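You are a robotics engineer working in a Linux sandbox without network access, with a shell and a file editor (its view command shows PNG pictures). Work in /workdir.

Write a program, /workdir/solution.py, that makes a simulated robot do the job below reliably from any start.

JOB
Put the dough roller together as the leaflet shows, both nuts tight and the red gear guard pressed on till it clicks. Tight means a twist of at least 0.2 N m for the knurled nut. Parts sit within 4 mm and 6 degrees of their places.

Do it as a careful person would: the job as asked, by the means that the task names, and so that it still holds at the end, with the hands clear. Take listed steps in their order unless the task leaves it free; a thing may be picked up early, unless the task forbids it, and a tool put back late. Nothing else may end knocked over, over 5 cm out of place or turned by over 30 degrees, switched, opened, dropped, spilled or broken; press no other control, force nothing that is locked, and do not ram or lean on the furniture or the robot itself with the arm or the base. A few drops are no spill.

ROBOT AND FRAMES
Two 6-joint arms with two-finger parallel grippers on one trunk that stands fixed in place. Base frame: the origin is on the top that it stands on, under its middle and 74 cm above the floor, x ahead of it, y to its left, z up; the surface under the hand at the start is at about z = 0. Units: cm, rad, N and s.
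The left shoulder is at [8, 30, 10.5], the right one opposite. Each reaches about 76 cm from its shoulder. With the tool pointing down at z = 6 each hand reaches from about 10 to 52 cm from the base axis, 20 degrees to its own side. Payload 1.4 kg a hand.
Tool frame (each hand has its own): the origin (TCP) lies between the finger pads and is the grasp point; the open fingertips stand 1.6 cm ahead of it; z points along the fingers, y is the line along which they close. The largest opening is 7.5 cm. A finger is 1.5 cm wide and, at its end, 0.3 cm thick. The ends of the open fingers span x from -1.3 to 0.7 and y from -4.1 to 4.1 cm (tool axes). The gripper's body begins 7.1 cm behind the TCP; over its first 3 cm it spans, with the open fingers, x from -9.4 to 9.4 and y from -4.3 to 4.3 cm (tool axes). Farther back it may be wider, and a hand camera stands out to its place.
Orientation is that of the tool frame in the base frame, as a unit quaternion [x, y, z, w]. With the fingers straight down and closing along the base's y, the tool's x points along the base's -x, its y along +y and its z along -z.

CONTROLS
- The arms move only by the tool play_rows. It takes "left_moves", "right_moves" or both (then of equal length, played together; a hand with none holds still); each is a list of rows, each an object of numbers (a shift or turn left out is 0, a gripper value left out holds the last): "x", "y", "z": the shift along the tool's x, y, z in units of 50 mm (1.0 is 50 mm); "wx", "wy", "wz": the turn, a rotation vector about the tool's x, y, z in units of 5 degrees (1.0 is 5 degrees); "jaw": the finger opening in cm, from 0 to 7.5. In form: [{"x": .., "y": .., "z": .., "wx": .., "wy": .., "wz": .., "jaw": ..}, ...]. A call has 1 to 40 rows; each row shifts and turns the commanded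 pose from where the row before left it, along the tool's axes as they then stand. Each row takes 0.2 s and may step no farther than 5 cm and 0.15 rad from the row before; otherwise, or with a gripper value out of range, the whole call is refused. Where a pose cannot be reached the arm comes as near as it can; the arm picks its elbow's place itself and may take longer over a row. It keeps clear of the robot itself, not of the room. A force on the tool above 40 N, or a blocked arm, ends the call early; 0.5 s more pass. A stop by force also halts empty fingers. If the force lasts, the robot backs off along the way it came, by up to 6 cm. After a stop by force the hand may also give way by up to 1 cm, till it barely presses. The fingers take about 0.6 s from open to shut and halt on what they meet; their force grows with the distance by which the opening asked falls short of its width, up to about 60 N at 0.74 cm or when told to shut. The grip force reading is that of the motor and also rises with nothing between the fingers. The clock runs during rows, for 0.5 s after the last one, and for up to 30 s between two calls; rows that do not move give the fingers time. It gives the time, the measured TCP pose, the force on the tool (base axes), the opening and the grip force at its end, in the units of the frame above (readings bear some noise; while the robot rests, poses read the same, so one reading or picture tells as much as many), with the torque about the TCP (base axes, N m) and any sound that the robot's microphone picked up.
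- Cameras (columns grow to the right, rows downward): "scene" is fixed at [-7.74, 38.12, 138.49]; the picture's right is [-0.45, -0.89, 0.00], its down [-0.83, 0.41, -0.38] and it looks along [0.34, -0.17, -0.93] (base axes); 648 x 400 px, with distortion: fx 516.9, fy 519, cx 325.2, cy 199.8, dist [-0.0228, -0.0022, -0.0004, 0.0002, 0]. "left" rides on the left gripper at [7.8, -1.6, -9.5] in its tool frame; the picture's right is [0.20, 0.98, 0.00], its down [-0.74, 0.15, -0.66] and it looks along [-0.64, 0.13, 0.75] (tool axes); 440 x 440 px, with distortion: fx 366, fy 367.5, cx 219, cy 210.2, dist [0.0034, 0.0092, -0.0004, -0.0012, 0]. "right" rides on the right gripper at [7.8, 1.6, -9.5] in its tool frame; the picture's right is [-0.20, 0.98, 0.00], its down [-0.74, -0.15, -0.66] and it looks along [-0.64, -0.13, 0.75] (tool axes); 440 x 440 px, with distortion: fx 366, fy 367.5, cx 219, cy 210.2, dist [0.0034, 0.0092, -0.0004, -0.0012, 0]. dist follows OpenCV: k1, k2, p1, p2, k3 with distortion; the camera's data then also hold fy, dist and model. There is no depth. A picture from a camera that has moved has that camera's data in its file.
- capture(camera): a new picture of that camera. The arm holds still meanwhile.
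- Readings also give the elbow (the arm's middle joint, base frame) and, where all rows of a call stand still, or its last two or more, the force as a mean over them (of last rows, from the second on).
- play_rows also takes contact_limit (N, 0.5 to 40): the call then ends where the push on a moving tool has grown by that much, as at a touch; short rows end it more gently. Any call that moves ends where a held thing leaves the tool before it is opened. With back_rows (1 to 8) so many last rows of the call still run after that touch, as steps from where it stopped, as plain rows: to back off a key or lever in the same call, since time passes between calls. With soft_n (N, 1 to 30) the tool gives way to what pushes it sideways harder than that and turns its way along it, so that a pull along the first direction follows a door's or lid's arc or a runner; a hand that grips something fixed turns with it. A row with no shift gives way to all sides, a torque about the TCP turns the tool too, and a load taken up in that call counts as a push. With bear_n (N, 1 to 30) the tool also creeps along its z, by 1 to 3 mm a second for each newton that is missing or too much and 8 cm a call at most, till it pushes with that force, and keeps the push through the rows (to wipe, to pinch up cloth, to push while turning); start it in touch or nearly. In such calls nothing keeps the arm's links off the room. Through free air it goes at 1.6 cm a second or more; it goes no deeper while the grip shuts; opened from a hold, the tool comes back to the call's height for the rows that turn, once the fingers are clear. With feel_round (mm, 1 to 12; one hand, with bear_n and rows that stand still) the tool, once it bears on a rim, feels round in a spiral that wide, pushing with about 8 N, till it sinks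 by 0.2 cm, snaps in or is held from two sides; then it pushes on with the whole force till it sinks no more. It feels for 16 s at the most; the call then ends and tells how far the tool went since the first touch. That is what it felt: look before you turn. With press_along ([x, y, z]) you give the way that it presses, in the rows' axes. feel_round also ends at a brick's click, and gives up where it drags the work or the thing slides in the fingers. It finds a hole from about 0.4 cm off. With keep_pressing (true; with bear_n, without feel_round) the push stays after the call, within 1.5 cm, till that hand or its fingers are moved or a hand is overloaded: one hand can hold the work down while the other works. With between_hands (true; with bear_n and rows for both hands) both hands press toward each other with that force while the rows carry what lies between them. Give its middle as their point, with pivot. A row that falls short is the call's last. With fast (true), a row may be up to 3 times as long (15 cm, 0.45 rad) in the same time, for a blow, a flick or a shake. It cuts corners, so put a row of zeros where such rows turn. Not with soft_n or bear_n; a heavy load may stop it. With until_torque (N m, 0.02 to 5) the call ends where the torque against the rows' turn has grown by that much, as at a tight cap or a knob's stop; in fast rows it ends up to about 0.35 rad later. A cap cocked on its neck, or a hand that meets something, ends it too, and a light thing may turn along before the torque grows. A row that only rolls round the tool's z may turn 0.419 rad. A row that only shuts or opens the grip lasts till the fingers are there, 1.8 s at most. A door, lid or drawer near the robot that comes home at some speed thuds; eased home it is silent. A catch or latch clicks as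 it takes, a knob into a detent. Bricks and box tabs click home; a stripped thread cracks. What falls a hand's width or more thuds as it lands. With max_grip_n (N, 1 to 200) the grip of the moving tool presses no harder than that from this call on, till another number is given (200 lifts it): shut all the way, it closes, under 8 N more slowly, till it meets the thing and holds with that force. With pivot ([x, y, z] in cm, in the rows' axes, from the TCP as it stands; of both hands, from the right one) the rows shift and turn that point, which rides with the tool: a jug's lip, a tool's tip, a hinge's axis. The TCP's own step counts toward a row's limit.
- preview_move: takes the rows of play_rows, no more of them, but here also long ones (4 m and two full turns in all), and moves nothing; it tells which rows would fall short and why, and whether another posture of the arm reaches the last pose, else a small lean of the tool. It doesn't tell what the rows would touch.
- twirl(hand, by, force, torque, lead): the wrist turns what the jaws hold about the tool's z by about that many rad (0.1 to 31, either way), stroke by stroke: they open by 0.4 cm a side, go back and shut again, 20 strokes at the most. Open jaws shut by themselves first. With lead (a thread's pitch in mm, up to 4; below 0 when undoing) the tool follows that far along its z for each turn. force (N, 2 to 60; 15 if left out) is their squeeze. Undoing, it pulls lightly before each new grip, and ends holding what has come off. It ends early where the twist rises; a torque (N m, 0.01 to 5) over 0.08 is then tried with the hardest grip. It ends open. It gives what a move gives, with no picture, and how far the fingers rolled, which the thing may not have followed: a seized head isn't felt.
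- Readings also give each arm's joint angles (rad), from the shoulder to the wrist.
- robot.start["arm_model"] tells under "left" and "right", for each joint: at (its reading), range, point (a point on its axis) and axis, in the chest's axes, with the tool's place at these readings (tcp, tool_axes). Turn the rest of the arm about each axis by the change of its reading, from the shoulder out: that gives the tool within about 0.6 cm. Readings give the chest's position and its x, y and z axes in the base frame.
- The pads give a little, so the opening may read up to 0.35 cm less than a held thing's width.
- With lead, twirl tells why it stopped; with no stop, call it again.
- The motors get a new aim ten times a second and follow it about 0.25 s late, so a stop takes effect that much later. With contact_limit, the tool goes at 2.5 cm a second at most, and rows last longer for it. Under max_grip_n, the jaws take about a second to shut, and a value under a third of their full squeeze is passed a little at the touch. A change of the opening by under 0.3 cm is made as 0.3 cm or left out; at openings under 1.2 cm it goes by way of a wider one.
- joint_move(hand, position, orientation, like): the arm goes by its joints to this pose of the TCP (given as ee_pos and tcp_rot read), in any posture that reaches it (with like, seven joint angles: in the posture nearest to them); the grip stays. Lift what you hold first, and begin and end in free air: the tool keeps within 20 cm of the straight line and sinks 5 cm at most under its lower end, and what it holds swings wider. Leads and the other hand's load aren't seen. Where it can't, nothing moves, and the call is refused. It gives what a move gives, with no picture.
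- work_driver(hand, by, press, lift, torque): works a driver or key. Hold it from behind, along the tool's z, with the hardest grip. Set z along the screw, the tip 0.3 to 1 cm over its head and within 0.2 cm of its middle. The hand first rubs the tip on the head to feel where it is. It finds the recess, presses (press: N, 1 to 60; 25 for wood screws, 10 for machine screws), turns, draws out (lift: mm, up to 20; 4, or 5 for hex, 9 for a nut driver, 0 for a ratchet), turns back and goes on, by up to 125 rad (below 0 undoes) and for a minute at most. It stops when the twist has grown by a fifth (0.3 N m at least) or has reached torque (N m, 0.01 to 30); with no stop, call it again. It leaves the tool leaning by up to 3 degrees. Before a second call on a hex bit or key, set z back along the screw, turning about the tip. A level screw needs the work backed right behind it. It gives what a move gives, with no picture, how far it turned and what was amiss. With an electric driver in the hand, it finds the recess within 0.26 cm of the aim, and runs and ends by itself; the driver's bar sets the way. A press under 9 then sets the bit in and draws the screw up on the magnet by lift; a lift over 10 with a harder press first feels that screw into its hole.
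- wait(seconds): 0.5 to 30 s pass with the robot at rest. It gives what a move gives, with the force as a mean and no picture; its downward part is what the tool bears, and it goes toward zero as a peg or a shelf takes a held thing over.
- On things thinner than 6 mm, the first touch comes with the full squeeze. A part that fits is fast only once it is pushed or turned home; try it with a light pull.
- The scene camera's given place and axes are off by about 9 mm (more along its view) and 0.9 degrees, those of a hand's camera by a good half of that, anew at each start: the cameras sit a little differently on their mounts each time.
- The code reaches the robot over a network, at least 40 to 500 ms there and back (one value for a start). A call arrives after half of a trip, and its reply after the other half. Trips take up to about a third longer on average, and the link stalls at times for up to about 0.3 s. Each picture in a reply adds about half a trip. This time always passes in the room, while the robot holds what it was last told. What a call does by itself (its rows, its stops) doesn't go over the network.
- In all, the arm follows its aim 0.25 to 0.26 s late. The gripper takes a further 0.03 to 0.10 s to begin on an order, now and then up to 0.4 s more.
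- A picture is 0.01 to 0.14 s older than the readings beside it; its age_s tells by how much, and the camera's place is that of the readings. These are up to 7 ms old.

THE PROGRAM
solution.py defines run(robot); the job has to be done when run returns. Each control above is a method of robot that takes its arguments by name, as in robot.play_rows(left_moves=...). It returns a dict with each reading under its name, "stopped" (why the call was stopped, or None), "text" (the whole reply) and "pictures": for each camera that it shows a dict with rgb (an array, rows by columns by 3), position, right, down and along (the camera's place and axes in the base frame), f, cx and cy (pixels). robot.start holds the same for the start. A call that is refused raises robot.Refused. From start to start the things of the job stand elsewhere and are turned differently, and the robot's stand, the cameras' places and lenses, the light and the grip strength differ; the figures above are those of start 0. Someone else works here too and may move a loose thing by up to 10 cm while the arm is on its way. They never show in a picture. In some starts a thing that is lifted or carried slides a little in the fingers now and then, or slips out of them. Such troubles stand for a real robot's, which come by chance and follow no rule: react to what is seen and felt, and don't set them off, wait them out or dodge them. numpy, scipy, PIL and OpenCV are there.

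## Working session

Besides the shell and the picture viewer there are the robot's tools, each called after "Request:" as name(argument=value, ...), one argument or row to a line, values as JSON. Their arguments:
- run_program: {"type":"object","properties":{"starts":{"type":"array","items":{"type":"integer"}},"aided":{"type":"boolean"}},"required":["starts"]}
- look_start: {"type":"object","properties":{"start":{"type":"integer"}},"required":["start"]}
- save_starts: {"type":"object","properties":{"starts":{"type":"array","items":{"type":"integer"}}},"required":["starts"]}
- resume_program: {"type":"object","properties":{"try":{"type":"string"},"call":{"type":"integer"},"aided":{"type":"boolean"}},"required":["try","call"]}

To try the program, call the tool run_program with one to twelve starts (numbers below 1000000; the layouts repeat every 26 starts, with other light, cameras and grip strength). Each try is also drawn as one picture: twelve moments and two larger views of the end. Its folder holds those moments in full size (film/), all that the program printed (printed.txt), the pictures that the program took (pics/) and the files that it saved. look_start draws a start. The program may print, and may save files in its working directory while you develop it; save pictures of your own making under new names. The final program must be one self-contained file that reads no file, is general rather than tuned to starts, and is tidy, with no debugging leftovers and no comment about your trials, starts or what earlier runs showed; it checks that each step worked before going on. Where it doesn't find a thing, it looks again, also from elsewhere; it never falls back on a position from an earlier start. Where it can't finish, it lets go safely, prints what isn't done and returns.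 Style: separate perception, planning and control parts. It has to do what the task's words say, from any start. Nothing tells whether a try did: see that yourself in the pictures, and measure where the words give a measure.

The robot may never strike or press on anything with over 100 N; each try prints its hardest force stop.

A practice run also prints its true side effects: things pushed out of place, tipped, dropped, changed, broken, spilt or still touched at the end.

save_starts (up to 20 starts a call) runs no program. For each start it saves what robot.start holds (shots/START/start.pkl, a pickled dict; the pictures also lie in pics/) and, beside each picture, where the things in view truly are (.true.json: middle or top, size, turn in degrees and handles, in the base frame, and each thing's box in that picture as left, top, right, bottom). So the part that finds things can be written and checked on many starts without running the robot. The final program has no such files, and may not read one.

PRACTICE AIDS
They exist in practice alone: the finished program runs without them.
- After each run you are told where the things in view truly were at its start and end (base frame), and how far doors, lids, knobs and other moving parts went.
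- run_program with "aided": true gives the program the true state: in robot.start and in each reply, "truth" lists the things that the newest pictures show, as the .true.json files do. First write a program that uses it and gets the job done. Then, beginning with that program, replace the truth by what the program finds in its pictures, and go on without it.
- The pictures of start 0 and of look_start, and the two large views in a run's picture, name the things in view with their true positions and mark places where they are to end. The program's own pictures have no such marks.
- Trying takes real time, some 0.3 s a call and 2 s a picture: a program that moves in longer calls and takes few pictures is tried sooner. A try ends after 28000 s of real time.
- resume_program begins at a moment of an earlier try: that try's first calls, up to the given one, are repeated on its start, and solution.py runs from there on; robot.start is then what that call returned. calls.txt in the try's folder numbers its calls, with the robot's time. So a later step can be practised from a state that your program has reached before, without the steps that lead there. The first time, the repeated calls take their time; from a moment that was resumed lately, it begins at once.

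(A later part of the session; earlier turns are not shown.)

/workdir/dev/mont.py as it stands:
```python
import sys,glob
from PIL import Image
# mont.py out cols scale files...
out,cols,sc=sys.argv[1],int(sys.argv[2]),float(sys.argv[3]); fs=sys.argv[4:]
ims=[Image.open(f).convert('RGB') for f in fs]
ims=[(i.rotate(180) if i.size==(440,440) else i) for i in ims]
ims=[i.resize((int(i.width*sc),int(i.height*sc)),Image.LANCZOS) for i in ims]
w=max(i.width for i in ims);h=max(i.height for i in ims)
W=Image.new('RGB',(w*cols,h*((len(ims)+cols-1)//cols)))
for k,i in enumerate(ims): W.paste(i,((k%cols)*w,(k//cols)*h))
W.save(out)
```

```bash
cd /workdir && cat src/k_scout.py src/m_job.py
```

```text
# ======================================================================================
# Control: looking for things
# ======================================================================================

SURVEY_ANGLES = (65 * DEG, 20 * DEG, 105 * DEG)


def sits(step, off):
    """Whether a part with this pose in its seat's axes is in its place. A nut may be anywhere on its stud, and for
    the guard its click is the finer proof."""
    corners, scale = step.kind.shape.corners, 2.5 if step.kind is GUARD else 1
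    moved = apply(off, corners) - corners - UP * np.clip(off[2, 3], 0, STUD_TOP - step.seat[2, 3]) * (step.kind is NUT)
    return np.linalg.norm(moved.mean(0)) < 0.45 * scale and np.linalg.norm(moved, axis=1).max() < 0.75 * scale


class Scout:
    """Moves the arms so that the cameras show what is needed. One arm works at a time, while the other is parked."""

    def __init__(self, world, arms, sight):
        self.world, self.arms, self.sight, self.overview = world, arms, sight, sight.overview
        self.working, self.searched = None, collections.defaultdict(collections.Counter)

    def stand_back(self, outward=SURVEY_ANGLES[0]):
        for side in sorted(SIDES, key=lambda side: side != self.working):
            self.arms.park(side, outward)

    def take_stock(self):
        self.sight.overlook()
        self.overview.take_stock()

    def survey(self):
        """Finds what is on the table, moving the arms out of the fixed camera's way."""
        self.overview.take_stock()
        for side in SIDES:
            self.arms.rise(side, max(0, 20 - self.world.tool(side)[2, 3]))
        for angle in SURVEY_ANGLES:
            self.stand_back(angle)
            self.world.things.clear()
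            self.take_stock()
            if not any(kind.grips or kind is FRAME for kind in self.world.missing()):
                break

    def view(self, points, sides, used=(), near=None):
        """Brings the camera of one of these arms to where it shows some points, away from the postures used before.
        Returns that arm's side, or None."""
        world, least = self.world, max(19, 1.3 * np.linalg.norm(np.ptp(points, axis=0)))
        options = [(side, least + np.array(more)) for side in sides for more in ((0, 10), (10, 25))]
        options += [(side, ranges) for ranges in ((17, least + 3), (45, 75)) for side in sides]
        for side, ranges in options:
            close_to = near if near is not None and side == sides[0] else world.postures[side]
            posture = viewpoint(world, side, self.sight.mounts[side], points, ranges, used, close_to)
            if posture is not None and side != self.working:
                self.take_over(side)
                return self.view(points, [side], used, close_to)
            if posture is not None:
                self.arms.park(other_side(side))
                self.arms.travel(side, posture, FULL_OPENING)
                return side
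        return None

    def views(self, points, sides, count, near=None):
        """Goes to one view of some points after the other, and yields the side of the arm that has it."""
        used = []
        while len(used) < count and (side := self.view(points, sides, used, near)):
            used.append(self.world.postures[side])
            yield side

    def nearer_first(self, point):
        return sorted(SIDES, key=lambda side: np.linalg.norm(point - shoulder(side)))

    def take_over(self, side):
        """Lets an arm work. The first time, and when the frame may have moved, it looks at the frame from a few places."""
        self.arms.park(other_side(side))
        self.working, frame, calibration = side, self.world.frame, self.world.calibration
        for _ in self.views(frame.middle[None], [side], 7) if frame and not calibration.is_sound(side) else ():
            self.sight.frame_in(self.sight.look(side))
            if calibration.is_sound(side):
                break

    def inspect(self, thing, hop):
        """Measures a loose part closely, from near the grip that is planned, until a view bears out what was thought before."""
        side, seen, faced = hop.side if hop else self.nearer_first(thing.middle)[0], [], False
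        self.take_over(side)
        near = eased(self.world, side, backed_off(hop.start @ hop.grip.pose, 7)) if hop else None
        for count, viewer in enumerate(self.views(thing.extent, [side, other_side(side)], 5 if thing.kind is GUARD else 3, near)):
            T, plain = self.sight.recognise_around(viewer, thing)
            if T is not None:
                seen.append(thing.pose)
                thing.pose, thing.exact, faced = T, True, faced or plain
            if T is not None and faced and any(thing.kind.lie_alike(T, earlier) for earlier in seen) or count and not seen:
                break
        if not seen:
            self.overview.refuted.append(thing)
            self.overview.forget(thing)
            self.world.lose(thing)
            raise Lost('the %s is not where it was' % thing.kind.name)

    def confirm(self, side, step):
        """Checks that the part that has just been let go sits in its place."""
        thing, seen = self.world.seated[step], None
        for viewer in itertools.chain([side], self.views(thing.extent, [side, other_side(side)], 2)):
            off = self.sight.off_seat(viewer, step, thing)
            if off is not None:
                if sits(step, off):
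                    return
                seen = off
        self.world.unseat(step)
        if seen is None:
            self.world.lose(thing)
            raise Lost('the %s is not to be seen on the frame' % thing.kind.name)
        thing.pose = self.world.seat(step) @ seen
        raise Setback('the %s does not sit in its place' % thing.kind.name)

    def find(self, kind):
        """Sees to it that a loose thing of this kind is known: by the fixed camera if it can, or else by the hands' cameras.
        Returns None or, if it is nowhere to be seen, a plate under which it may lie."""
        world = self.world
        for angle in SURVEY_ANGLES:
            if not world.loose(kind):
                self.stand_back(angle)
                self.take_stock()
        if world.loose(kind) or self.hunt(kind):
            return None
        self.overview.refuted.clear()
        for plate in world.loose(PLATE):
            self.inspect(plate, None)
        raised = [plate for plate in world.loose(PLATE) if plate.middle[2] > 1.2 and kind.grips]
        if not raised:
            raise Setback('no %s is to be found' % kind.name)
        return max(raised, key=lambda plate: lifted_gaps(plate, world.things, [0])[0])

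    def found_seated(self, step):
        """Looks whether a part that has gone astray has ended up in its place after all."""
        world, thing = self.world, Thing(step.kind, self.world.seat(step))
        for side in self.views(thing.extent, self.nearer_first(thing.middle), 2):
            off = self.sight.off_seat(side, step, thing, 0.5)
            if off is not None:
                thing.pose = world.seat(step) @ off
                world.things.append(thing)
                if sits(step, off) and step.kind is not GUARD:
                    world.set_in(step, thing)
                return True
        return False

    def found_on_base(self, kind):
        """Looks whether a small part that has gone astray has fallen on the frame's base, on either side of the rolls."""
        for s in BOTH if kind in SMALL_PARTS else ():
            points = apply(self.world.frame.pose, [(x, 4.5 * s, BASE_TOP + 0.5) for x in (-4.5, 0, 4.5, 11)])
            for side in self.views(points, self.nearer_first(points[1]), 2):
                self.sight.search_with(side, on_base=True)
                if self.world.loose(kind):
                    return True
        return False

    def hunt(self, kind):
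        """Looks over the table with the hands' cameras: first where the fixed one cannot see, and where the part was lost."""
        world, spots = self.world, self.world.spots
        doubt = np.where(self.overview.shows(spots), 0.1, 1.0)
        if kind in world.strayed:
            near_frame = world.frame and np.linalg.norm((world.strayed[kind] - world.frame.middle)[:2]) < 20
            if near_frame and (any(map(self.found_seated, world.open_steps(kind))) or self.found_on_base(kind)):
                return True
            doubt *= 1 + 20 * np.exp(-np.linalg.norm((spots - world.strayed[kind])[:, :2], axis=1) / 8)
        close, searched = cKDTree(spots).query_ball_point(spots, 7), self.searched[kind]
        for _ in range(8):
            left = doubt * 0.2 ** np.array([searched[tuple(spot)] for spot in spots])
            target = np.argmax([left[some].sum() for some in close])
            searched.update(map(tuple, spots[close[target]]))
            if side := self.view(spots[target][None], self.nearer_first(spots[target])):
                searched.update(map(tuple, spots[self.sight.search_with(side)]))
                if world.loose(kind):
                    searched.clear()
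                    return True
        return False


# ======================================================================================
# The job
# ======================================================================================

class Job:
    """Works through the leaflet. After a setback it frees the hands, takes stock and goes on from what it then knows."""

    MOST_TRIES, MOST_SETBACKS = 80, 30

    def __init__(self, robot):
        self.world = World()
        self.arms = Arms(robot, self.world)
        self.sight = Sight(robot, self.world, self.arms)
        self.scout = Scout(self.world, self.arms, self.sight)
        self.handler = Handler(self.world, self.arms, self.sight)
        self.failed = []

    def steps_due(self):
        """What is left of the first stage that is not done."""
        return next(filter(None, ([step for step in stage if not self.world.is_done(step)] for stage in STAGES)), [])

    def dislike(self, kind, side, grip):
        """A change of arms costs a little; a grip like one that has failed costs more."""
        alike = [distance(twin @ hop.grip.pose, grip.pose) for hop in self.failed if hop.thing.kind is kind and hop.side == side
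                 for twin in kind.twins[:1]]
        return 0.8 * (side != self.scout.working) + sum(2.0 * np.exp(-shift - turn / (20 * DEG)) for shift, turn in alike)

    def plan(self, things, aside=False):
        return best_hop([GripPlanner(self.world, thing, step, functools.partial(self.dislike, thing.kind), aside)
                         for thing in things for step in self.world.open_steps(thing.kind)])

    def next_hop(self, kind):
        """The next carry toward putting a part of this kind on the frame, with that part or one in the way."""
        world, scout = self.world, self.scout
        thing = about_to_be_shut_in(world) or scout.find(kind)
        things, aside = [thing] if thing else world.loose(kind), False
        for _ in range(3):
            if not things:
                return None
            hop = self.plan(things, aside)
            thing = hop.thing if hop else min(things, key=lambda thing: thing.exact)
            scout.inspect(thing, hop)
            hop = self.plan([thing], aside)
            in_the_way = lying_on(world, thing) or (None if hop else crowding(world, thing))
            if not in_the_way:
                if hop and (hop.cost < GripPlanner.DEAD_END or aside or thing.kind is not kind):
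                    return hop
                break
            things, aside = [in_the_way], in_the_way.kind is not kind
        raise Setback('no way to bring the %s to its place' % thing.kind.name)

    def carry(self, hop):
        self.scout.take_over(hop.side)
        pushed = False
        try:
            self.handler.pick(hop)
            if hop.final:
                pushed = True
                self.handler.fit(hop)
                self.scout.confirm(hop.side, hop.step)
                pushed = hop.step.kind is GUARD
            else:
                self.handler.put_down(hop.side, hop.goal)
        except Setback as setback:
            if not isinstance(setback, Lost):
                self.failed.append(hop)
            raise
        finally:
            if pushed:
                self.world.calibration.doubt_frame()

    def tighten(self, step):
        strokes = {side: longest_stroke(self.world, side, self.world.seated[step]) for side in SIDES}
        side = max(SIDES, key=lambda side: len(strokes[side]) * (1.5 if side == self.scout.working else 1))
        if len(strokes[side]) < 8:
            raise Setback('no room to turn the nut')
        self.scout.take_over(side)
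        self.handler.tighten(side, step, strokes[side])

    def advance(self):
        """Tightens one nut or carries one part."""
        steps = self.steps_due()
        self.scout.take_stock()
        self.scout.find(FRAME)
        for step in steps:
            if step in self.world.slack:
                return self.tighten(step)
        if hop := self.next_hop(steps[0].kind):
            self.carry(hop)

    def free_hands(self, anyhow):
        """Puts down what is held on a free spot, or, if it has to be done anyhow, where it is. Then draws the arms back."""
        for side, hold in self.world.holds.items():
            if hold and anyhow:
                self.handler.lower(side, hold.thing.lowest + 1)
            elif hold:
                self.handler.lift(side)
                hop = self.plan([hold.thing], aside=True)
                if not hop:
                    raise Setback('no free spot for the %s' % hold.thing.kind.name)
                self.handler.put_down(side, hop.goal)
            elif side == self.scout.working:
                self.arms.rise(side, APPROACH)
        self.scout.stand_back()

    def goes_through(self, action, *arguments):
        try:
            action(*arguments)
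            return True
        except Exception as trouble:
            print('Setback:', trouble)
            self.world.setbacks += 1
            return False

    def attempt(self, action):
        """Returns whether the action went through. If it did not, the hands are freed for what comes next."""
        if self.goes_through(action):
            return True
        any(self.goes_through(self.free_hands, anyhow) for anyhow in (False, False, False, True, True))
        return False

    def run(self):
        any(self.attempt(self.scout.survey) for _ in range(3))
        for _ in range(self.MOST_TRIES):
            if self.steps_due() and self.world.setbacks < self.MOST_SETBACKS and not any(self.world.holds.values()):
                self.attempt(self.advance)
        self.attempt(self.scout.stand_back)
        undone = [step.kind.name for stage in STAGES for step in stage if not self.world.is_done(step)]
        print('Not done: ' + ', '.join(undone) if undone else 'The dough roller is assembled.')


def run(robot):
    Job(robot).run()
```

```bash
cd /workdir && sed -n 98,104p runs/038_start72/log.txt | cut -c1-150; sed -n 126,136p runs/038_start72/log.txt | cut -c1-170; sed -n 145,165p runs/038_start72/log.txt | cut -c1-170; cd dev; python mont.py /tmp/m.png 3 0.55 ../runs/038_start72/ov/{49,51,73,81,83,97}.jpg
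```

```text
Setback: the short bearing is not where it was
  #51 free_hands False
SAVED 53 t174 cpu 67
  #61 + short bearing [ 12.1 -35.8   1.8 -15.   90. ]
  #66 recognise short bearing True 0.57/491  [ 11.5 -37.3  -0.   69.    0.2] UNLIKE
  #68 recognise short bearing False 0.14/498 UNFACED [ 11.5 -37.3  -0.   69.    0.2] 
  #70 recognise short bearing True 0.51/486  [ 12.  -38.1   0.   71.5   0.3] 
  #99 free_hands False
SAVED 101 t351 cpu 121
== #109 hunt short bearing
  #132 recognise plate True 0.72/683  [ 53.3 -46.5   0.7 170.9   4.9] 
  #134 recognise plate True 0.74/653  [ 51.  -30.9   0.5  88.3  14.1] 
  #136 recognise plate True 0.75/664  [ 51.  -31.3   0.4  88.1  14.1] 
== #136 t468 carry plate right cost 6.9 stop from [ 51.  -31.3   0.4  88.1  14.1] to [ 44.  -28.   -0.   22.4   0. ] grip [ -5.6   0.4   2.4 116.4 116.4 -20.5] 0.4
  #138 thing plate True 0.77/374 [ 50.8 -31.2   0.3  88.1  14.7]
  #141 r {'max_grip_n': 200}  [50.95, -36.39, 3.03] F [2.3, 0.3, 1.4] M [-0.01, -0.02, -0.06] o 0.3 
  #143 held True 0.79/268 [   0.45    5.61    2.33 -116.61 -116.51   20.24]
  #145 held True 0.81/266 [   0.45    5.61    2.33 -116.61 -116.51   20.24]
  #156 free_hands False
SAVED 159 t535 cpu 158
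  #167 + short bearing [  13.   -37.3    1.8 -105.    90. ]
  #171 recognise short bearing False 0.19/465 UNFACED [  13.   -37.3    1.8 -105.    90. ] 
  #173 recognise short bearing True 0.66/450  [ 11.7 -37.6   0.   69.3   0.1] UNLIKE
  #175 recognise short bearing False 0.19/498 UNFACED [ 11.7 -37.6   0.   69.3   0.1] 
== #175 t593 carry short bearing right cost 15.9 stop from [ 11.7 -37.6   0.   69.3   0.1] to [ 22. -26.  -0.  44.   0.] grip [   0.    -2.1    2.5 -110.4 -110.4  -29.6] 
  #179 thing short bearing True 0.69/476 [ 10.8 -37.3  -0.1  70.1   1.5]
  #181 r {'contact_limit': 12}  [13.09, -37.54, 3.26] F [0.0, 0.0, -0.2] M [0.04, 0.01, -0.04] o 3.18 {'right hand out of reach, approached as far as the arm can': "row 6
  #182 r {'contact_limit': 12}  [13.15, -37.53, 3.14] F [0.3, 0.1, -0.1] M [0.01, 0.05, -0.01] o 3.18 {'right hand out of reach, approached as far as the arm can': "row 1
  #182 settle miss [-0.    0.    0.58] (12,) [ 0.3  0.1 -0.1]
  #183 r {'max_grip_n': 200}  [13.14, -37.5, 3.15] F [0.9, 0.0, 0.2] M [0.02, -0.01, -0.03] o 2.29 
  #184 felt miss [ 0.61 -0.31 -1.09] [ 0.1 -0.4 -2.7]
  #185 held True 0.72/340 [  0.19  -0.01   3.73 108.9  109.77  31.23]
  #187 held True 0.76/339 [  0.19  -0.01   3.73 108.9  109.77  31.23]
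  #189 r {'contact_limit': 6} STOP:row 8 (right hand): touch [23.67, -27.09, 3.15] F [0.5, -0.3, 0.4] M [-0.01, 0.01, -0.01] o 2.29 
  #190 r {'contact_limit': 6} STOP:row 4 (right hand): touch [23.65, -27.1, 3.16] F [-0.1, -0.6, 0.4] M [0.04, 0.03, -0.03] o 2.29 
SAVED 192 t634 cpu 182
  #195 recognise short bearing True 0.64/508  [ 22.2 -26.   -0.1  44.2   1.5] 
== #195 t639 carry short bearing right cost 2.8 final from [ 22.2 -26.   -0.1  44.2   1.5] to [  12.4  -13.3    4.5 -170.3    0. ] grip [  0.   -0.1   1.9 127.3 127.3   0
  #197 thing short bearing True 0.68/507 [ 22.2 -26.1  -0.2  44.    1.8]
```

View /tmp/m.png

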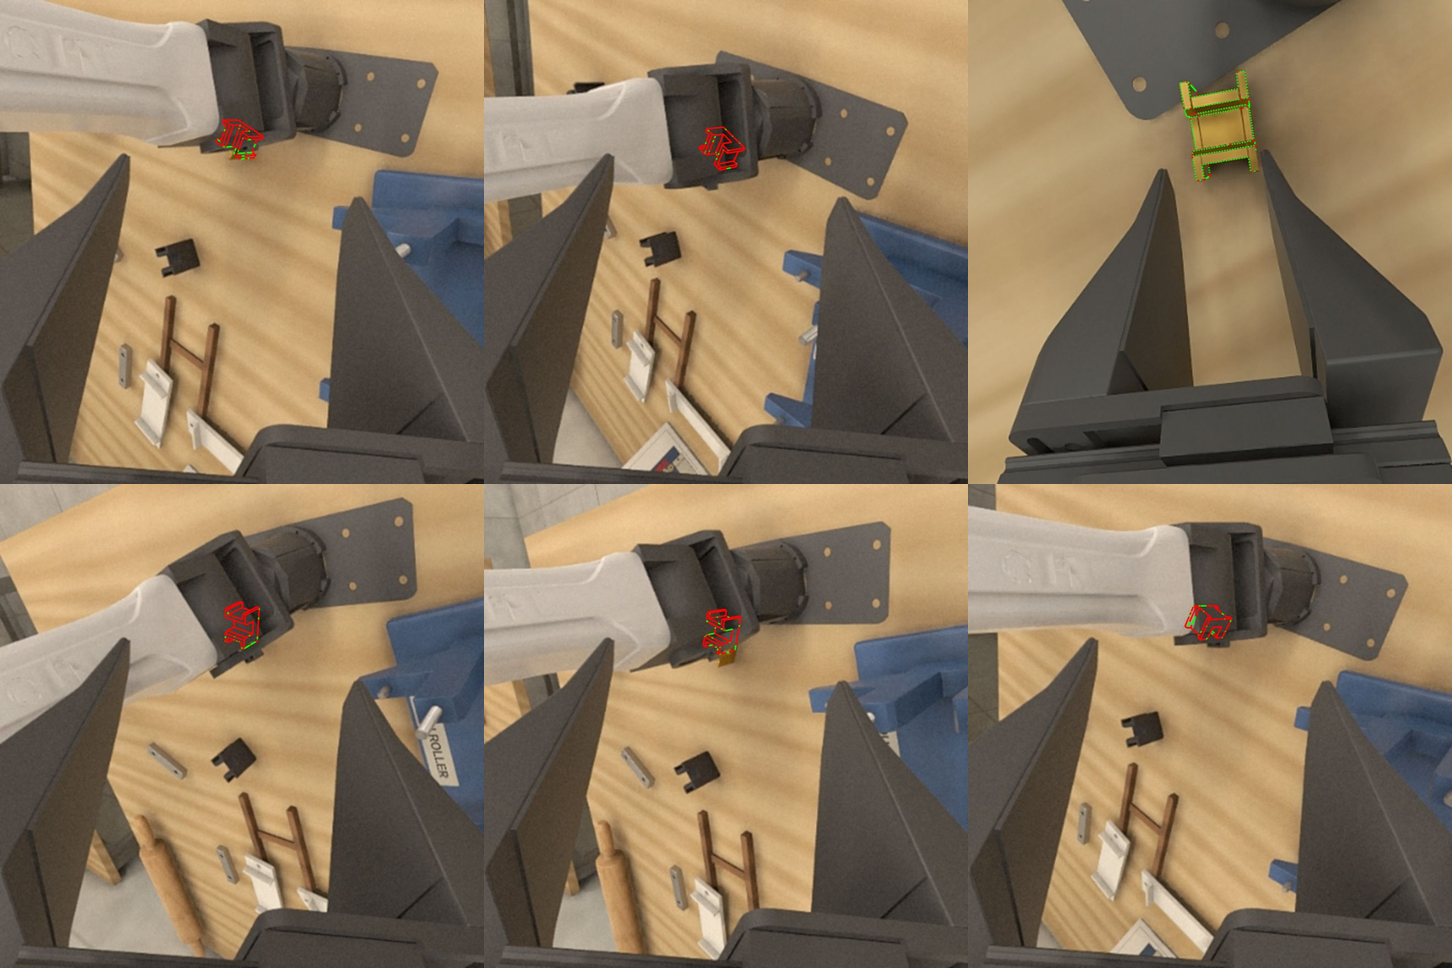

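```bash
cd /workdir && cat src/b_kinematics.py src/h_space.py
```

```text
# ======================================================================================
# The robot's build
# ======================================================================================

SIDES = {'left': 1, 'right': -1}
JOINT_RANGE = np.array([[-2.58, 3.01], [-1.53, 2.05], [0.45, 3.05], [-1.535, 1.535], [0.035, 3.1], [-2.059, 2.059]])
UPPER_ARM, FOREARM, WRIST = 26.4, np.array([24.5, 0.0, 6.0]), 7.4
HAND = np.array([-4.4, 0.0, -16.63])
DOWN = np.diag([-1.0, 1.0, -1.0])
FULL_OPENING = 7.5
FINGERTIP = 1.64


def other_side(side):
    return 'left' if side == 'right' else 'right'


def shoulder(side):
    return np.array([6.0, 30.0 * SIDES[side], 10.495])


def turns(axis, angles):
    """A stack of rotations about one of the three axes."""
    c, s = np.cos(angles), np.sin(angles)
    R = np.zeros(np.shape(angles) + (3, 3))
    i, j = (axis + 1) % 3, (axis + 2) % 3
    R[..., axis, axis], R[..., i, i], R[..., j, j], R[..., j, i], R[..., i, j] = 1, c, c, s, -s
    return R


def chain(side, q):
    """The tool's pose and the places of shoulder, elbow and the two wrist joints, for one or many postures."""
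    q, s = np.moveaxis(np.asarray(q, float), -1, 0), SIDES[side]
    R = turns(2, -s * q[0])
    joints = [shoulder(side) + R @ [2.0, 0, 0]]
    for angle, link in ((q[1], [0, 0, UPPER_ARM]), (q[2] - np.pi / 2, FOREARM), (q[3] - np.pi / 2, [0, 0, -WRIST])):
        R = R @ turns(1, angle)
        joints.append(joints[-1] + R @ link)
    R = R @ turns(0, s * (q[4] - np.pi / 2)) @ turns(2, s * q[5])
    T = np.zeros(R.shape[:-2] + (4, 4))
    T[..., :3, :3], T[..., :3, 3], T[..., 3, 3] = R @ DOWN, joints[-1] + R @ HAND, 1
    return T, np.stack(joints, -2)


def tool_at(side, q):
    return chain(side, q)[0]


def posture_for(side, T):
    """The joint angles for one or many tool poses; not a number where the arm is too short."""
    s, R = SIDES[side], T[..., :3, :3] @ DOWN
    wrist = T[..., :3, 3] - R @ HAND - shoulder(side)
    bearing = np.arctan2(wrist[..., 1], wrist[..., 0])
    R = turns(2, -bearing) @ R
    roll = -np.arcsin(np.clip(R[..., 1, 2], -1, 1))
    pitch, spin = np.arctan2(R[..., 0, 2], R[..., 2, 2]), np.arctan2(R[..., 1, 0], R[..., 1, 1])
    out = np.hypot(wrist[..., 0], wrist[..., 1]) - 2 + WRIST * np.sin(pitch)
    up = wrist[..., 2] + WRIST * np.cos(pitch)
    fore = np.linalg.norm(FOREARM)
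    cosine = (out ** 2 + up ** 2 - UPPER_ARM ** 2 - fore ** 2) / (2 * UPPER_ARM * fore)
    bend = np.arccos(np.where(np.abs(cosine) <= 1, cosine, np.nan))
    lean = np.arctan2(out, up) - np.arctan2(fore * np.sin(bend), UPPER_ARM + fore * np.cos(bend))
    elbow = bend + np.arctan2(FOREARM[2], FOREARM[0])
    return np.stack([-s * bearing, lean, elbow, pitch + np.pi - lean - elbow, np.pi / 2 + s * roll, s * spin], -1)


def leeway(q):
    """How far a posture is from the nearest end of a joint's range. Straightening the elbow gains little reach, so it counts less."""
    return np.nan_to_num(np.minimum((q - JOINT_RANGE[:, 0]) * [1, 1, 0.3, 1, 1, 1], JOINT_RANGE[:, 1] - q).min(-1), nan=-1.0)


def pointing(yaw, pitch=0.0):
    """The tool's axes with the fingers down, leaning by the pitch toward the yaw's direction."""
    return rot_z(yaw) @ DOWN @ rot_y(-pitch)


# Sections through a finger: z, its two bounds in x, and its inner and outer face beyond half the opening.
FINGER_SECTIONS = np.array([
    [1.64, -0.405, 0.662, 0.0, 0.28], [0.5, -1.473, 0.667, 0.0, 0.49], [-0.8, -2.627, 0.671, 0.063, 0.697],
    [-2.0, -3.725, 0.676, 0.142, 1.137], [-3.2, -4.803, 0.681, 0.214, 1.651], [-4.4, -6.553, 0.685, 0.299, 2.141],
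    [-5.5, -8.583, 0.69, 0.225, 2.653]])


@functools.lru_cache(200)
def fingers(opening):
    solids = []
    for s in (-1, 1):
        rings = [ring([(x, s * (opening / 2 + y)) for x, y in ((x0, y0), (x1, y0), (x1, y1), (x0, y1))], 2, z)
                 for z, x0, x1, y0, y1 in FINGER_SECTIONS]
        solids += [Solid(low, high, 'hand') for low, high in zip(rings, rings[1:])]
    return Shape(solids, spacing=0.12)


def beam(start, end, half_width):
    """A box around the line between two points."""
    along = unit(np.array(end, float) - start)
    u = unit(np.cross(along, [0.01, 0.02, 1.0]))
    square = half_width * (circle((0, 0), 1.08, 8) @ [u, np.cross(along, u)])
    return Solid(start + square - along * half_width * 0.7, end + square + along * half_width * 0.7, 'arm')


def hand_solids(side, opening):
    """The gripper with its camera, in the tool's axes."""
    y = -1.6 * SIDES[side]
    wide = max(4.3, opening / 2 + 2.7)
    return fingers(round(opening, 1)).solids + [
        box((-9.4, 0.7), (-4.3, 4.3), (-10.1, -6.3), 'hand'), rod((-4.4, 0), 3.4, 2, -20, -10.1, 'hand', sides=8),
        prism([(8.6, -8.5), (6.7, -10.1), (8.3, -12.0), (10.2, -10.4)], 1, y - 1.5, y + 1.5, 'hand'),
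        beam(np.array([-2, 0, -13.5]), np.array([7, y, -11.2]), 1.0)
    ] + [box((-9.2, 0.7), (s * opening / 2, s * wide), (-7.1, -5.5), 'hand') for s in BOTH]


def arm_solids(side, q, opening):
    T, joints = chain(side, q)
    plane = rot_z(-SIDES[side] * q[0])
    bend = joints[1] + plane @ rot_y(q[1] + q[2] - np.pi / 2) @ (FOREARM * UP)
    motor = joints[3] + plane @ rot_y(q[1:4].sum() - np.pi) @ [6.0, 0, 0]
    line = [*joints[:2], bend, *joints[2:], motor]
    links = [beam(a, b, width) for a, b, width in zip(line, line[1:], (4.2, 5.2, 4.2, 3.6, 3.4))]
    return links + [solid.moved(T) for solid in hand_solids(side, opening)]


FEET = Shape([box((2.5, 9.5), (y - 9.95, y + 9.95), (0, 0.2), 'arm') for y in (-30, 30)] + [rod((0, 0), 5.0, 2, 0, 4, 'arm')], spacing=0.5)
COLUMNS = [rod(shoulder(side)[:2], 4.8, 2, 0, 14, 'arm', sides=12) for side in SIDES]
MAST = [beam(4 * UP, np.array([-16, 0, 56]), 3.0), beam(np.array([-16, 0, 56]), np.array([-9, 0, 72]), 3.0),
        box((-16, -5), (-6, 6), (62, 75), 'arm')]


@functools.lru_cache(200)
def hand_balls(side, opening):
    """The hand as a cluster of balls (x, y, z, radius), which is how the robot keeps it clear of itself."""
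    tip, front, back = np.array([[0.2, 0, 1.15, 0.4], [0.15, 1.85, -6.3, 0.9], [-8.5, 1.45, -6.3, 1.3]]) + [0, opening / 2, 0, 0]
    half = np.vstack([np.linspace(tip, front, 6), np.linspace(tip, back, 8)[1:], np.linspace(front, back, 5)[1:-1],
                      np.linspace([-6.65, 0.8, -8.45, 3.25], [-0.45, 3.8, -8.35, 0.7], 4)])
    camera = np.vstack([np.linspace([0.7, -1, -13.6, 0.6], [8.5, -1.85, -11.6, 1.75], 5), [8.1, -1.75, -10.2, 1.25]])
    return np.vstack([half, half * [1, -1, 1, 1], camera * [1, SIDES[side], 1, 1], np.linspace([-4.4, 0, -11, 3.2], [-4.1, 0, -17, 3.5], 3)])


def capsule_gaps(points, start, end, radius, end_radius=None):
    along = end - start
    share = np.clip(((points - start) * along).sum(-1) / (along * along).sum(-1), 0, 1)
    return np.linalg.norm(points - start - share[..., None] * along, axis=-1) - radius - share * ((end_radius or radius) - radius)


def body_gaps(points, side, postures, other):
    """How far points, a cloud for each posture of one arm, are from the zones that the robot keeps clear round its feet,
    its mast, that arm's upper part and the other arm in its posture (if None, only its shoulder)."""
    x, y, z = np.moveaxis(points, -1, 0)
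    gaps = [np.linalg.norm(np.maximum(0, [np.abs(x - 5.9) - 1.05, np.abs(np.abs(y) - 30) - 8.25, z - 4.15]), axis=0) - 3.0,
            np.maximum(np.hypot(x, y) - 5.05, z - 4.95), capsule_gaps(points, np.array([3, 0, 3.6]), np.array([-19, 0, 55]), 2.0)]
    for name, q in ((side, postures), (other_side(side), None if other is None else other[None])):
        if q is None:
            gaps.append(capsule_gaps(points, shoulder(name), shoulder(name) + UPPER_ARM * UP, 5.5))
            continue
        tool, joints = chain(name, q)
        plane, joints = turns(2, -SIDES[name] * q[:, 0]), joints[:, :, None]
        motor = [shoulder(name) + (plane @ [1.1, s * 2.0, -0.8])[:, None] for s in BOTH]
        gaps += [capsule_gaps(points, *motor, 3.95), capsule_gaps(points, joints[:, 0], joints[:, 1], 4.25, 3.45)]
        if name != side:
            gaps += [capsule_gaps(points, joints[:, 1], joints[:, 2], 6.5), capsule_gaps(points, joints[:, 2], tool[:, None, :3, 3], 11.0)]
    return np.min(gaps, 0)


# ======================================================================================
# Planning: free space and paths
# ======================================================================================

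def skin(solids, spacing):
    """Points spread over the outside of solids."""
    points = []
    for solid in solids:
        low, high = solid.low, solid.high
        ahead_low, ahead_high = np.roll(low, -1, 0), np.roll(high, -1, 0)
        patches = list(zip(low, ahead_low, high, ahead_high))
        for end in (low, high):
            patches += [(a, b, end.mean(0), end.mean(0)) for a, b in zip(end, np.roll(end, -1, 0))]
        for a, b, c, d in patches:
            u, v = (np.linspace(0, 1, int(np.linalg.norm(e) / spacing * 2) + 2) for e in (b - a, c - a))
            u, v = u[:, None, None], v[None, :, None]
            points.append(((a + u * (b - a)) * (1 - v) + (c + u * (d - c)) * v).reshape(-1, 3))
    points = np.vstack(points)
    points = points[np.min([solid.depth(points) for solid in solids], 0) > -0.05]
    outermost = np.argsort(-np.linalg.norm(points - points.mean(0), axis=1), kind='stable')
    first = np.unique(np.floor(points[outermost] / spacing), axis=0, return_index=True)[1]
    return np.vstack([points[outermost[first]]] + [solid.corners for solid in solids if not solid.smooth])


@functools.lru_cache(200)
def hand_skin(side, opening, spacing):
    return skin(hand_solids(side, opening), spacing)


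@functools.lru_cache(2)
def hand_outline(side):
    """The outermost corners of the hand behind its fingers."""
    corners = np.vstack([solid.corners for solid in hand_solids(side, 4.0)])
    corners = corners[corners[:, 2] < -2]
    return corners[ConvexHull(corners).vertices]


@functools.lru_cache(50)
def part_skin(kind, spacing):
    return skin(kind.shape.solids, spacing)


class Space:
    """Obstacles, as groups of solids, and how far points stay from them."""

    FAR = 3.0

    def __init__(self, groups):
        self.groups = []
        for solids in groups:
            bounds = np.array([[solid.corners.min(0), solid.corners.max(0)] for solid in solids]) + [[-self.FAR], [self.FAR]]
            self.groups.append((bounds[:, 0].min(0), bounds[:, 1].max(0), list(zip(solids, bounds))))

    def gaps(self, points):
        """For each cloud of points (the last axis but one), its least distance from an obstacle."""
        flat = points.reshape(-1, 3)
        gap, low, high = np.full(len(flat), self.FAR), flat.min(0), flat.max(0)
        for group_low, group_high, members in self.groups:
            if (group_low < high).all() and (group_high > low).all():
                near = np.flatnonzero(((flat > group_low) & (flat < group_high)).all(1))
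                some = flat[near]
                for solid, (solid_low, solid_high) in members if len(near) else ():
                    inside = ((some > solid_low) & (some < solid_high)).all(1)
                    gap[near[inside]] = np.minimum(gap[near[inside]], solid.depth(some[inside]))
        return gap.reshape(points.shape[:-1]).min(-1)


def placed(points, poses):
    """A cloud of points at each of several poses."""
    poses = np.asarray(poses)
    return points @ np.swapaxes(poses[..., :3, :3], -1, -2) + poses[..., None, :3, 3]


SPHERE = unit(np.array([v for v in itertools.product((-1, 0, 1), repeat=3) if np.abs(v).sum() in (1, 3)], float))


class Surroundings:
    """How far one arm, with what it holds, stays from the table, the things there and to come, and the rest of the robot.
    With `alone`, the other arm is taken to be out of the way. The fingertips may graze the base to take a part off it."""

    def __init__(self, world, side, without=(), alone=False, to_come=()):
        self.world, self.side, self.hold = world, side, world.holds[side]
        self.other = None if alone else world.postures[other_side(side)]
        bulks = {thing: thing.bulk for thing in (*world.things, *to_come) if thing not in without and not world.is_held(thing)}
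        if any(map(world.is_on_base, without)):
            bulks[world.frame][0] = bulks[world.frame][0].moved(pose(-0.4 * UP))
        self.space = Space(bulks.values())

    def own_gaps(self, postures, opening):
        """How far the hand and wrist stay from the zones that the robot keeps clear."""
        tools, joints = chain(self.side, postures)
        balls = hand_balls(self.side, round(opening, 1))
        ahead = turns(2, -SIDES[self.side] * postures[:, 0]) @ turns(1, postures[:, 1:4].sum(1) - np.pi) @ [6.5, 0, 0]
        points = np.hstack([placed(balls[:, :3], tools), joints[:, 2:], (joints[:, 3] + ahead)[:, None]])
        return (body_gaps(points, self.side, postures, self.other) - np.r_[balls[:, 3], 3.3, 3.55, 3.7]).min(-1)

    def gaps(self, postures, opening, *options, **named):
        return np.minimum(self.own_gaps(postures, opening), self.thing_gaps(postures, opening, *options, **named))

    def pin_gap(self, T, opening):
        """How far the hand at the tool pose T stays from the frame's pins, which are thin enough to slip through its skin."""
        axes = [(x, y, z) for x, y, low, high in PINS for z in np.linspace(low, high - PIN_RADIUS, 6)]
        points = apply(inv(T) @ self.world.frame.pose, axes)
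        return min(solid.depth(points).min() for solid in hand_solids(self.side, opening)) - PIN_RADIUS

    def thing_gaps(self, postures, opening, spacing=0.9, loaded=True, floor=0.0):
        tools, joints = self.world.calibration.true_tool(self.side, postures), chain(self.side, postures)[1]
        hand, gaps = placed(hand_skin(self.side, round(opening, 1), spacing), tools), []
        if self.hold and loaded:
            part = placed(part_skin(self.hold.thing.kind, spacing), tools @ self.hold.pose)
            hand = np.hstack([hand, part])
            gaps.append(body_gaps(part[:, ::5], self.side, postures, self.other).min(-1) + 0.5)
        shares = np.array([0.7, 1, 1.2, 1.4, 1.6, 1.8, 2, 2.5, 3])
        link = np.minimum(shares.astype(int), 2)
        axis = joints[:, link] + (shares - link)[:, None] * (joints[:, link + 1] - joints[:, link])
        arm = (axis[:, :, None] + 4.0 * SPHERE).reshape(len(postures), -1, 3)
        return np.min(gaps + [self.space.gaps(hand), self.space.gaps(arm), hand[..., 2].min(-1) - floor], 0)


LEANS = np.r_[np.arange(0, 6, 0.5), np.arange(6, 62, 2)] * DEG
LEAST_LEEWAY, SLIGHT_LEAN = 0.02, 3.5 * DEG


def leant(side, poses, about, angles):
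    """Tool poses leant outward, away from the arm's shoulder, about a point each."""
    leans = Rotation.from_rotvec(unit(np.cross(about - shoulder(side), UP)) * np.reshape(angles, (-1, 1))).as_matrix()
    result = np.tile(np.eye(4), (len(leans), 1, 1))
    result[:, :3, :3], result[:, :3, 3] = leans @ poses[..., :3, :3], about + (leans @ (poses[..., :3, 3] - about)[..., None])[..., 0]
    return result


def eased(world, side, T, about=None, leans=LEANS):
    """The posture for the tool pose T, leant about a point by as little as lets the arm reach it; or None."""
    postures = world.calibration.posture(side, leant(side, T, T[:3, 3] if about is None else about, leans))
    within = np.flatnonzero(world.leeway(side, postures) > LEAST_LEEWAY)
    return postures[within[0]] if len(within) else None


def postures_near(world, side, poses, lean=SLIGHT_LEAN):
    """The postures for tool poses; where the arm does not quite reach one, for that pose with a slight lean."""
    postures = world.calibration.posture(side, poses)
    short = world.leeway(side, postures) <= LEAST_LEEWAY
    if lean and short.any():
        postures[short] = world.calibration.posture(side, leant(side, poses[short], poses[short, :3, 3], lean))
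    return postures


LEVERS = np.array([45.0, 45.0, 35.0, 24.0, 18.0, 11.0])


def travel_between(a, b):
    """About how far the hand's parts move between two postures."""
    return np.linalg.norm((a - b) * LEVERS, axis=-1)


def find_path(world, side, goal, opening):
    """Postures that lead to the goal along straight lines in joint space, well clear of everything."""
    around, start, random = Surroundings(world, side), world.postures[side], world.dice()
    ends = np.array([start, goal])
    end_gaps, end_tools = around.gaps(ends, opening), world.calibration.true_tool(side, ends)
    raised = [eased(world, side, shifted(T, UP * height)) for T in end_tools for height in (2, 4, 7, 11, 16)]
    anchors = np.array([start, goal] + [q for q in raised if q is not None])

    def clear(postures, margin, growth):
        gone = travel_between(postures[:, None], ends).clip(0.5) - 0.5
        return around.gaps(postures, opening) >= np.minimum(margin, (end_gaps - 0.15 + growth * gone).min(1))

    for count, margin, growth in ((40, 2.2, 0.2), (120, 1.5, 0.08), (250, 0.8, 0.02)):
        a, b = anchors[random.integers(len(anchors), size=(2, count))]
        nodes = a + random.random((count, 1)) * (b - a) + random.normal(size=(count, 6)) * [0.2, 0.25, 0.25, 0.25, 0.15, 0.25]
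        nodes = np.vstack([anchors[2:], nodes.clip(JOINT_RANGE[:, 0] + [0.1, 0.1, 0.2, 0.1, 0.2, 0.1], JOINT_RANGE[:, 1] - 0.1)])
        nodes = np.vstack([ends, nodes[clear(nodes, margin, growth) & (tool_at(side, nodes)[:, 2, 2] < -0.2)]])
        lengths, checked = travel_between(nodes[:, None], nodes) + 2.0, set()
        while len(checked) < 2 * count:
            before = dijkstra(lengths, indices=1, return_predecessors=True)[1]
            route = [0]
            while route[-1] > 1 or len(route) == 1:
                route.append(before[route[-1]])
            if route[-1] < 0:
                break
            for i, j in zip(route, route[1:]):
                if frozenset((i, j)) not in checked:
                    checked.add(frozenset((i, j)))
                    if not clear(np.linspace(nodes[i], nodes[j], int(lengths[i, j] / 1.6) + 3), margin, growth).all():
                        lengths[i, j] = lengths[j, i] = np.inf
                        break
            else:
                return nodes[route[1:]]
    raise Setback('no free path for the %s arm' % side)


def parking(world, side, outward):
    """A folded posture, turned by about the given angle toward the arm's own side, that is clear of everything."""
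    angles = outward * SIDES[side] + np.array([0, -10, 10, -20, 20, -35, -50, -70, -90]) * DEG * SIDES[side]
    postures = posture_for(side, np.array([pose(shoulder(side) + [29 * np.cos(a), 29 * np.sin(a), 13.5], pointing(a, 25 * DEG))
                                           for a in angles]))
    return postures[Surroundings(world, side, alone=True).gaps(postures, FULL_OPENING).argmax()]


def viewpoint(world, side, mount, points, ranges, used, near):
    """A free posture in which the hand's camera has some points well in view, away from the postures used before
    and close to the one called near; or None."""
    random, tries, target = world.dice(len(used)), 600, points.mean(0)
    bearing = np.arctan2(*(target - shoulder(side))[1::-1])
    R = (turns(2, bearing + random.uniform(-0.6, 0.6, tries)) @ DOWN @ turns(1, -random.uniform(-0.15, 0.9, tries))
         @ turns(2, random.uniform(-1.9, 1.9, tries)))
    tools = np.tile(np.eye(4), (tries, 1, 1))
    seen = apply(mount, random.uniform(*ranges, (tries, 1)) * unit(np.array([0, -0.22, 1])))
    tools[:, :3, :3], tools[:, :3, 3] = R, target - np.einsum('nij,nj->ni', R, seen)
    postures, cameras = world.calibration.posture(side, tools), tools @ mount
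    fine = (world.leeway(side, postures) > 0.1) & (cameras[:, 2, 2] < -0.55)
    for other in used:
        fine &= travel_between(postures, other) > 14
    if not fine.any():
        return None
    postures, cameras = postures[fine], cameras[fine]
    local, inner = placed(points, np.linalg.inv(cameras)), (points + target) / 2
    lines = inner[:, None] + np.linspace(0.08, 0.5, 14)[:, None] * (cameras[:, None, None, :3, 3] - inner[:, None])
    hidden = Space([thing.bulk for thing in world.things if np.linalg.norm(thing.middle - target) > 0.5]).gaps(lines) < 0
    hidden |= (np.abs(local[..., :2] / local[..., 2:] + [0, 0.04]) > [0.54, 0.47]).any(-1)
    hidden |= fingers(FULL_OPENING).hides(mount[:3, 3], apply(mount, local.reshape(-1, 3))).reshape(hidden.shape)
    around = Surroundings(world, side, alone=True)
    best_first = postures[np.argsort(travel_between(postures, near) + 120 * hidden.mean(1))]
    return next((q for q in best_first if around.gaps(q[None], FULL_OPENING)[0] >= Space.FAR - 0.1), None)
```

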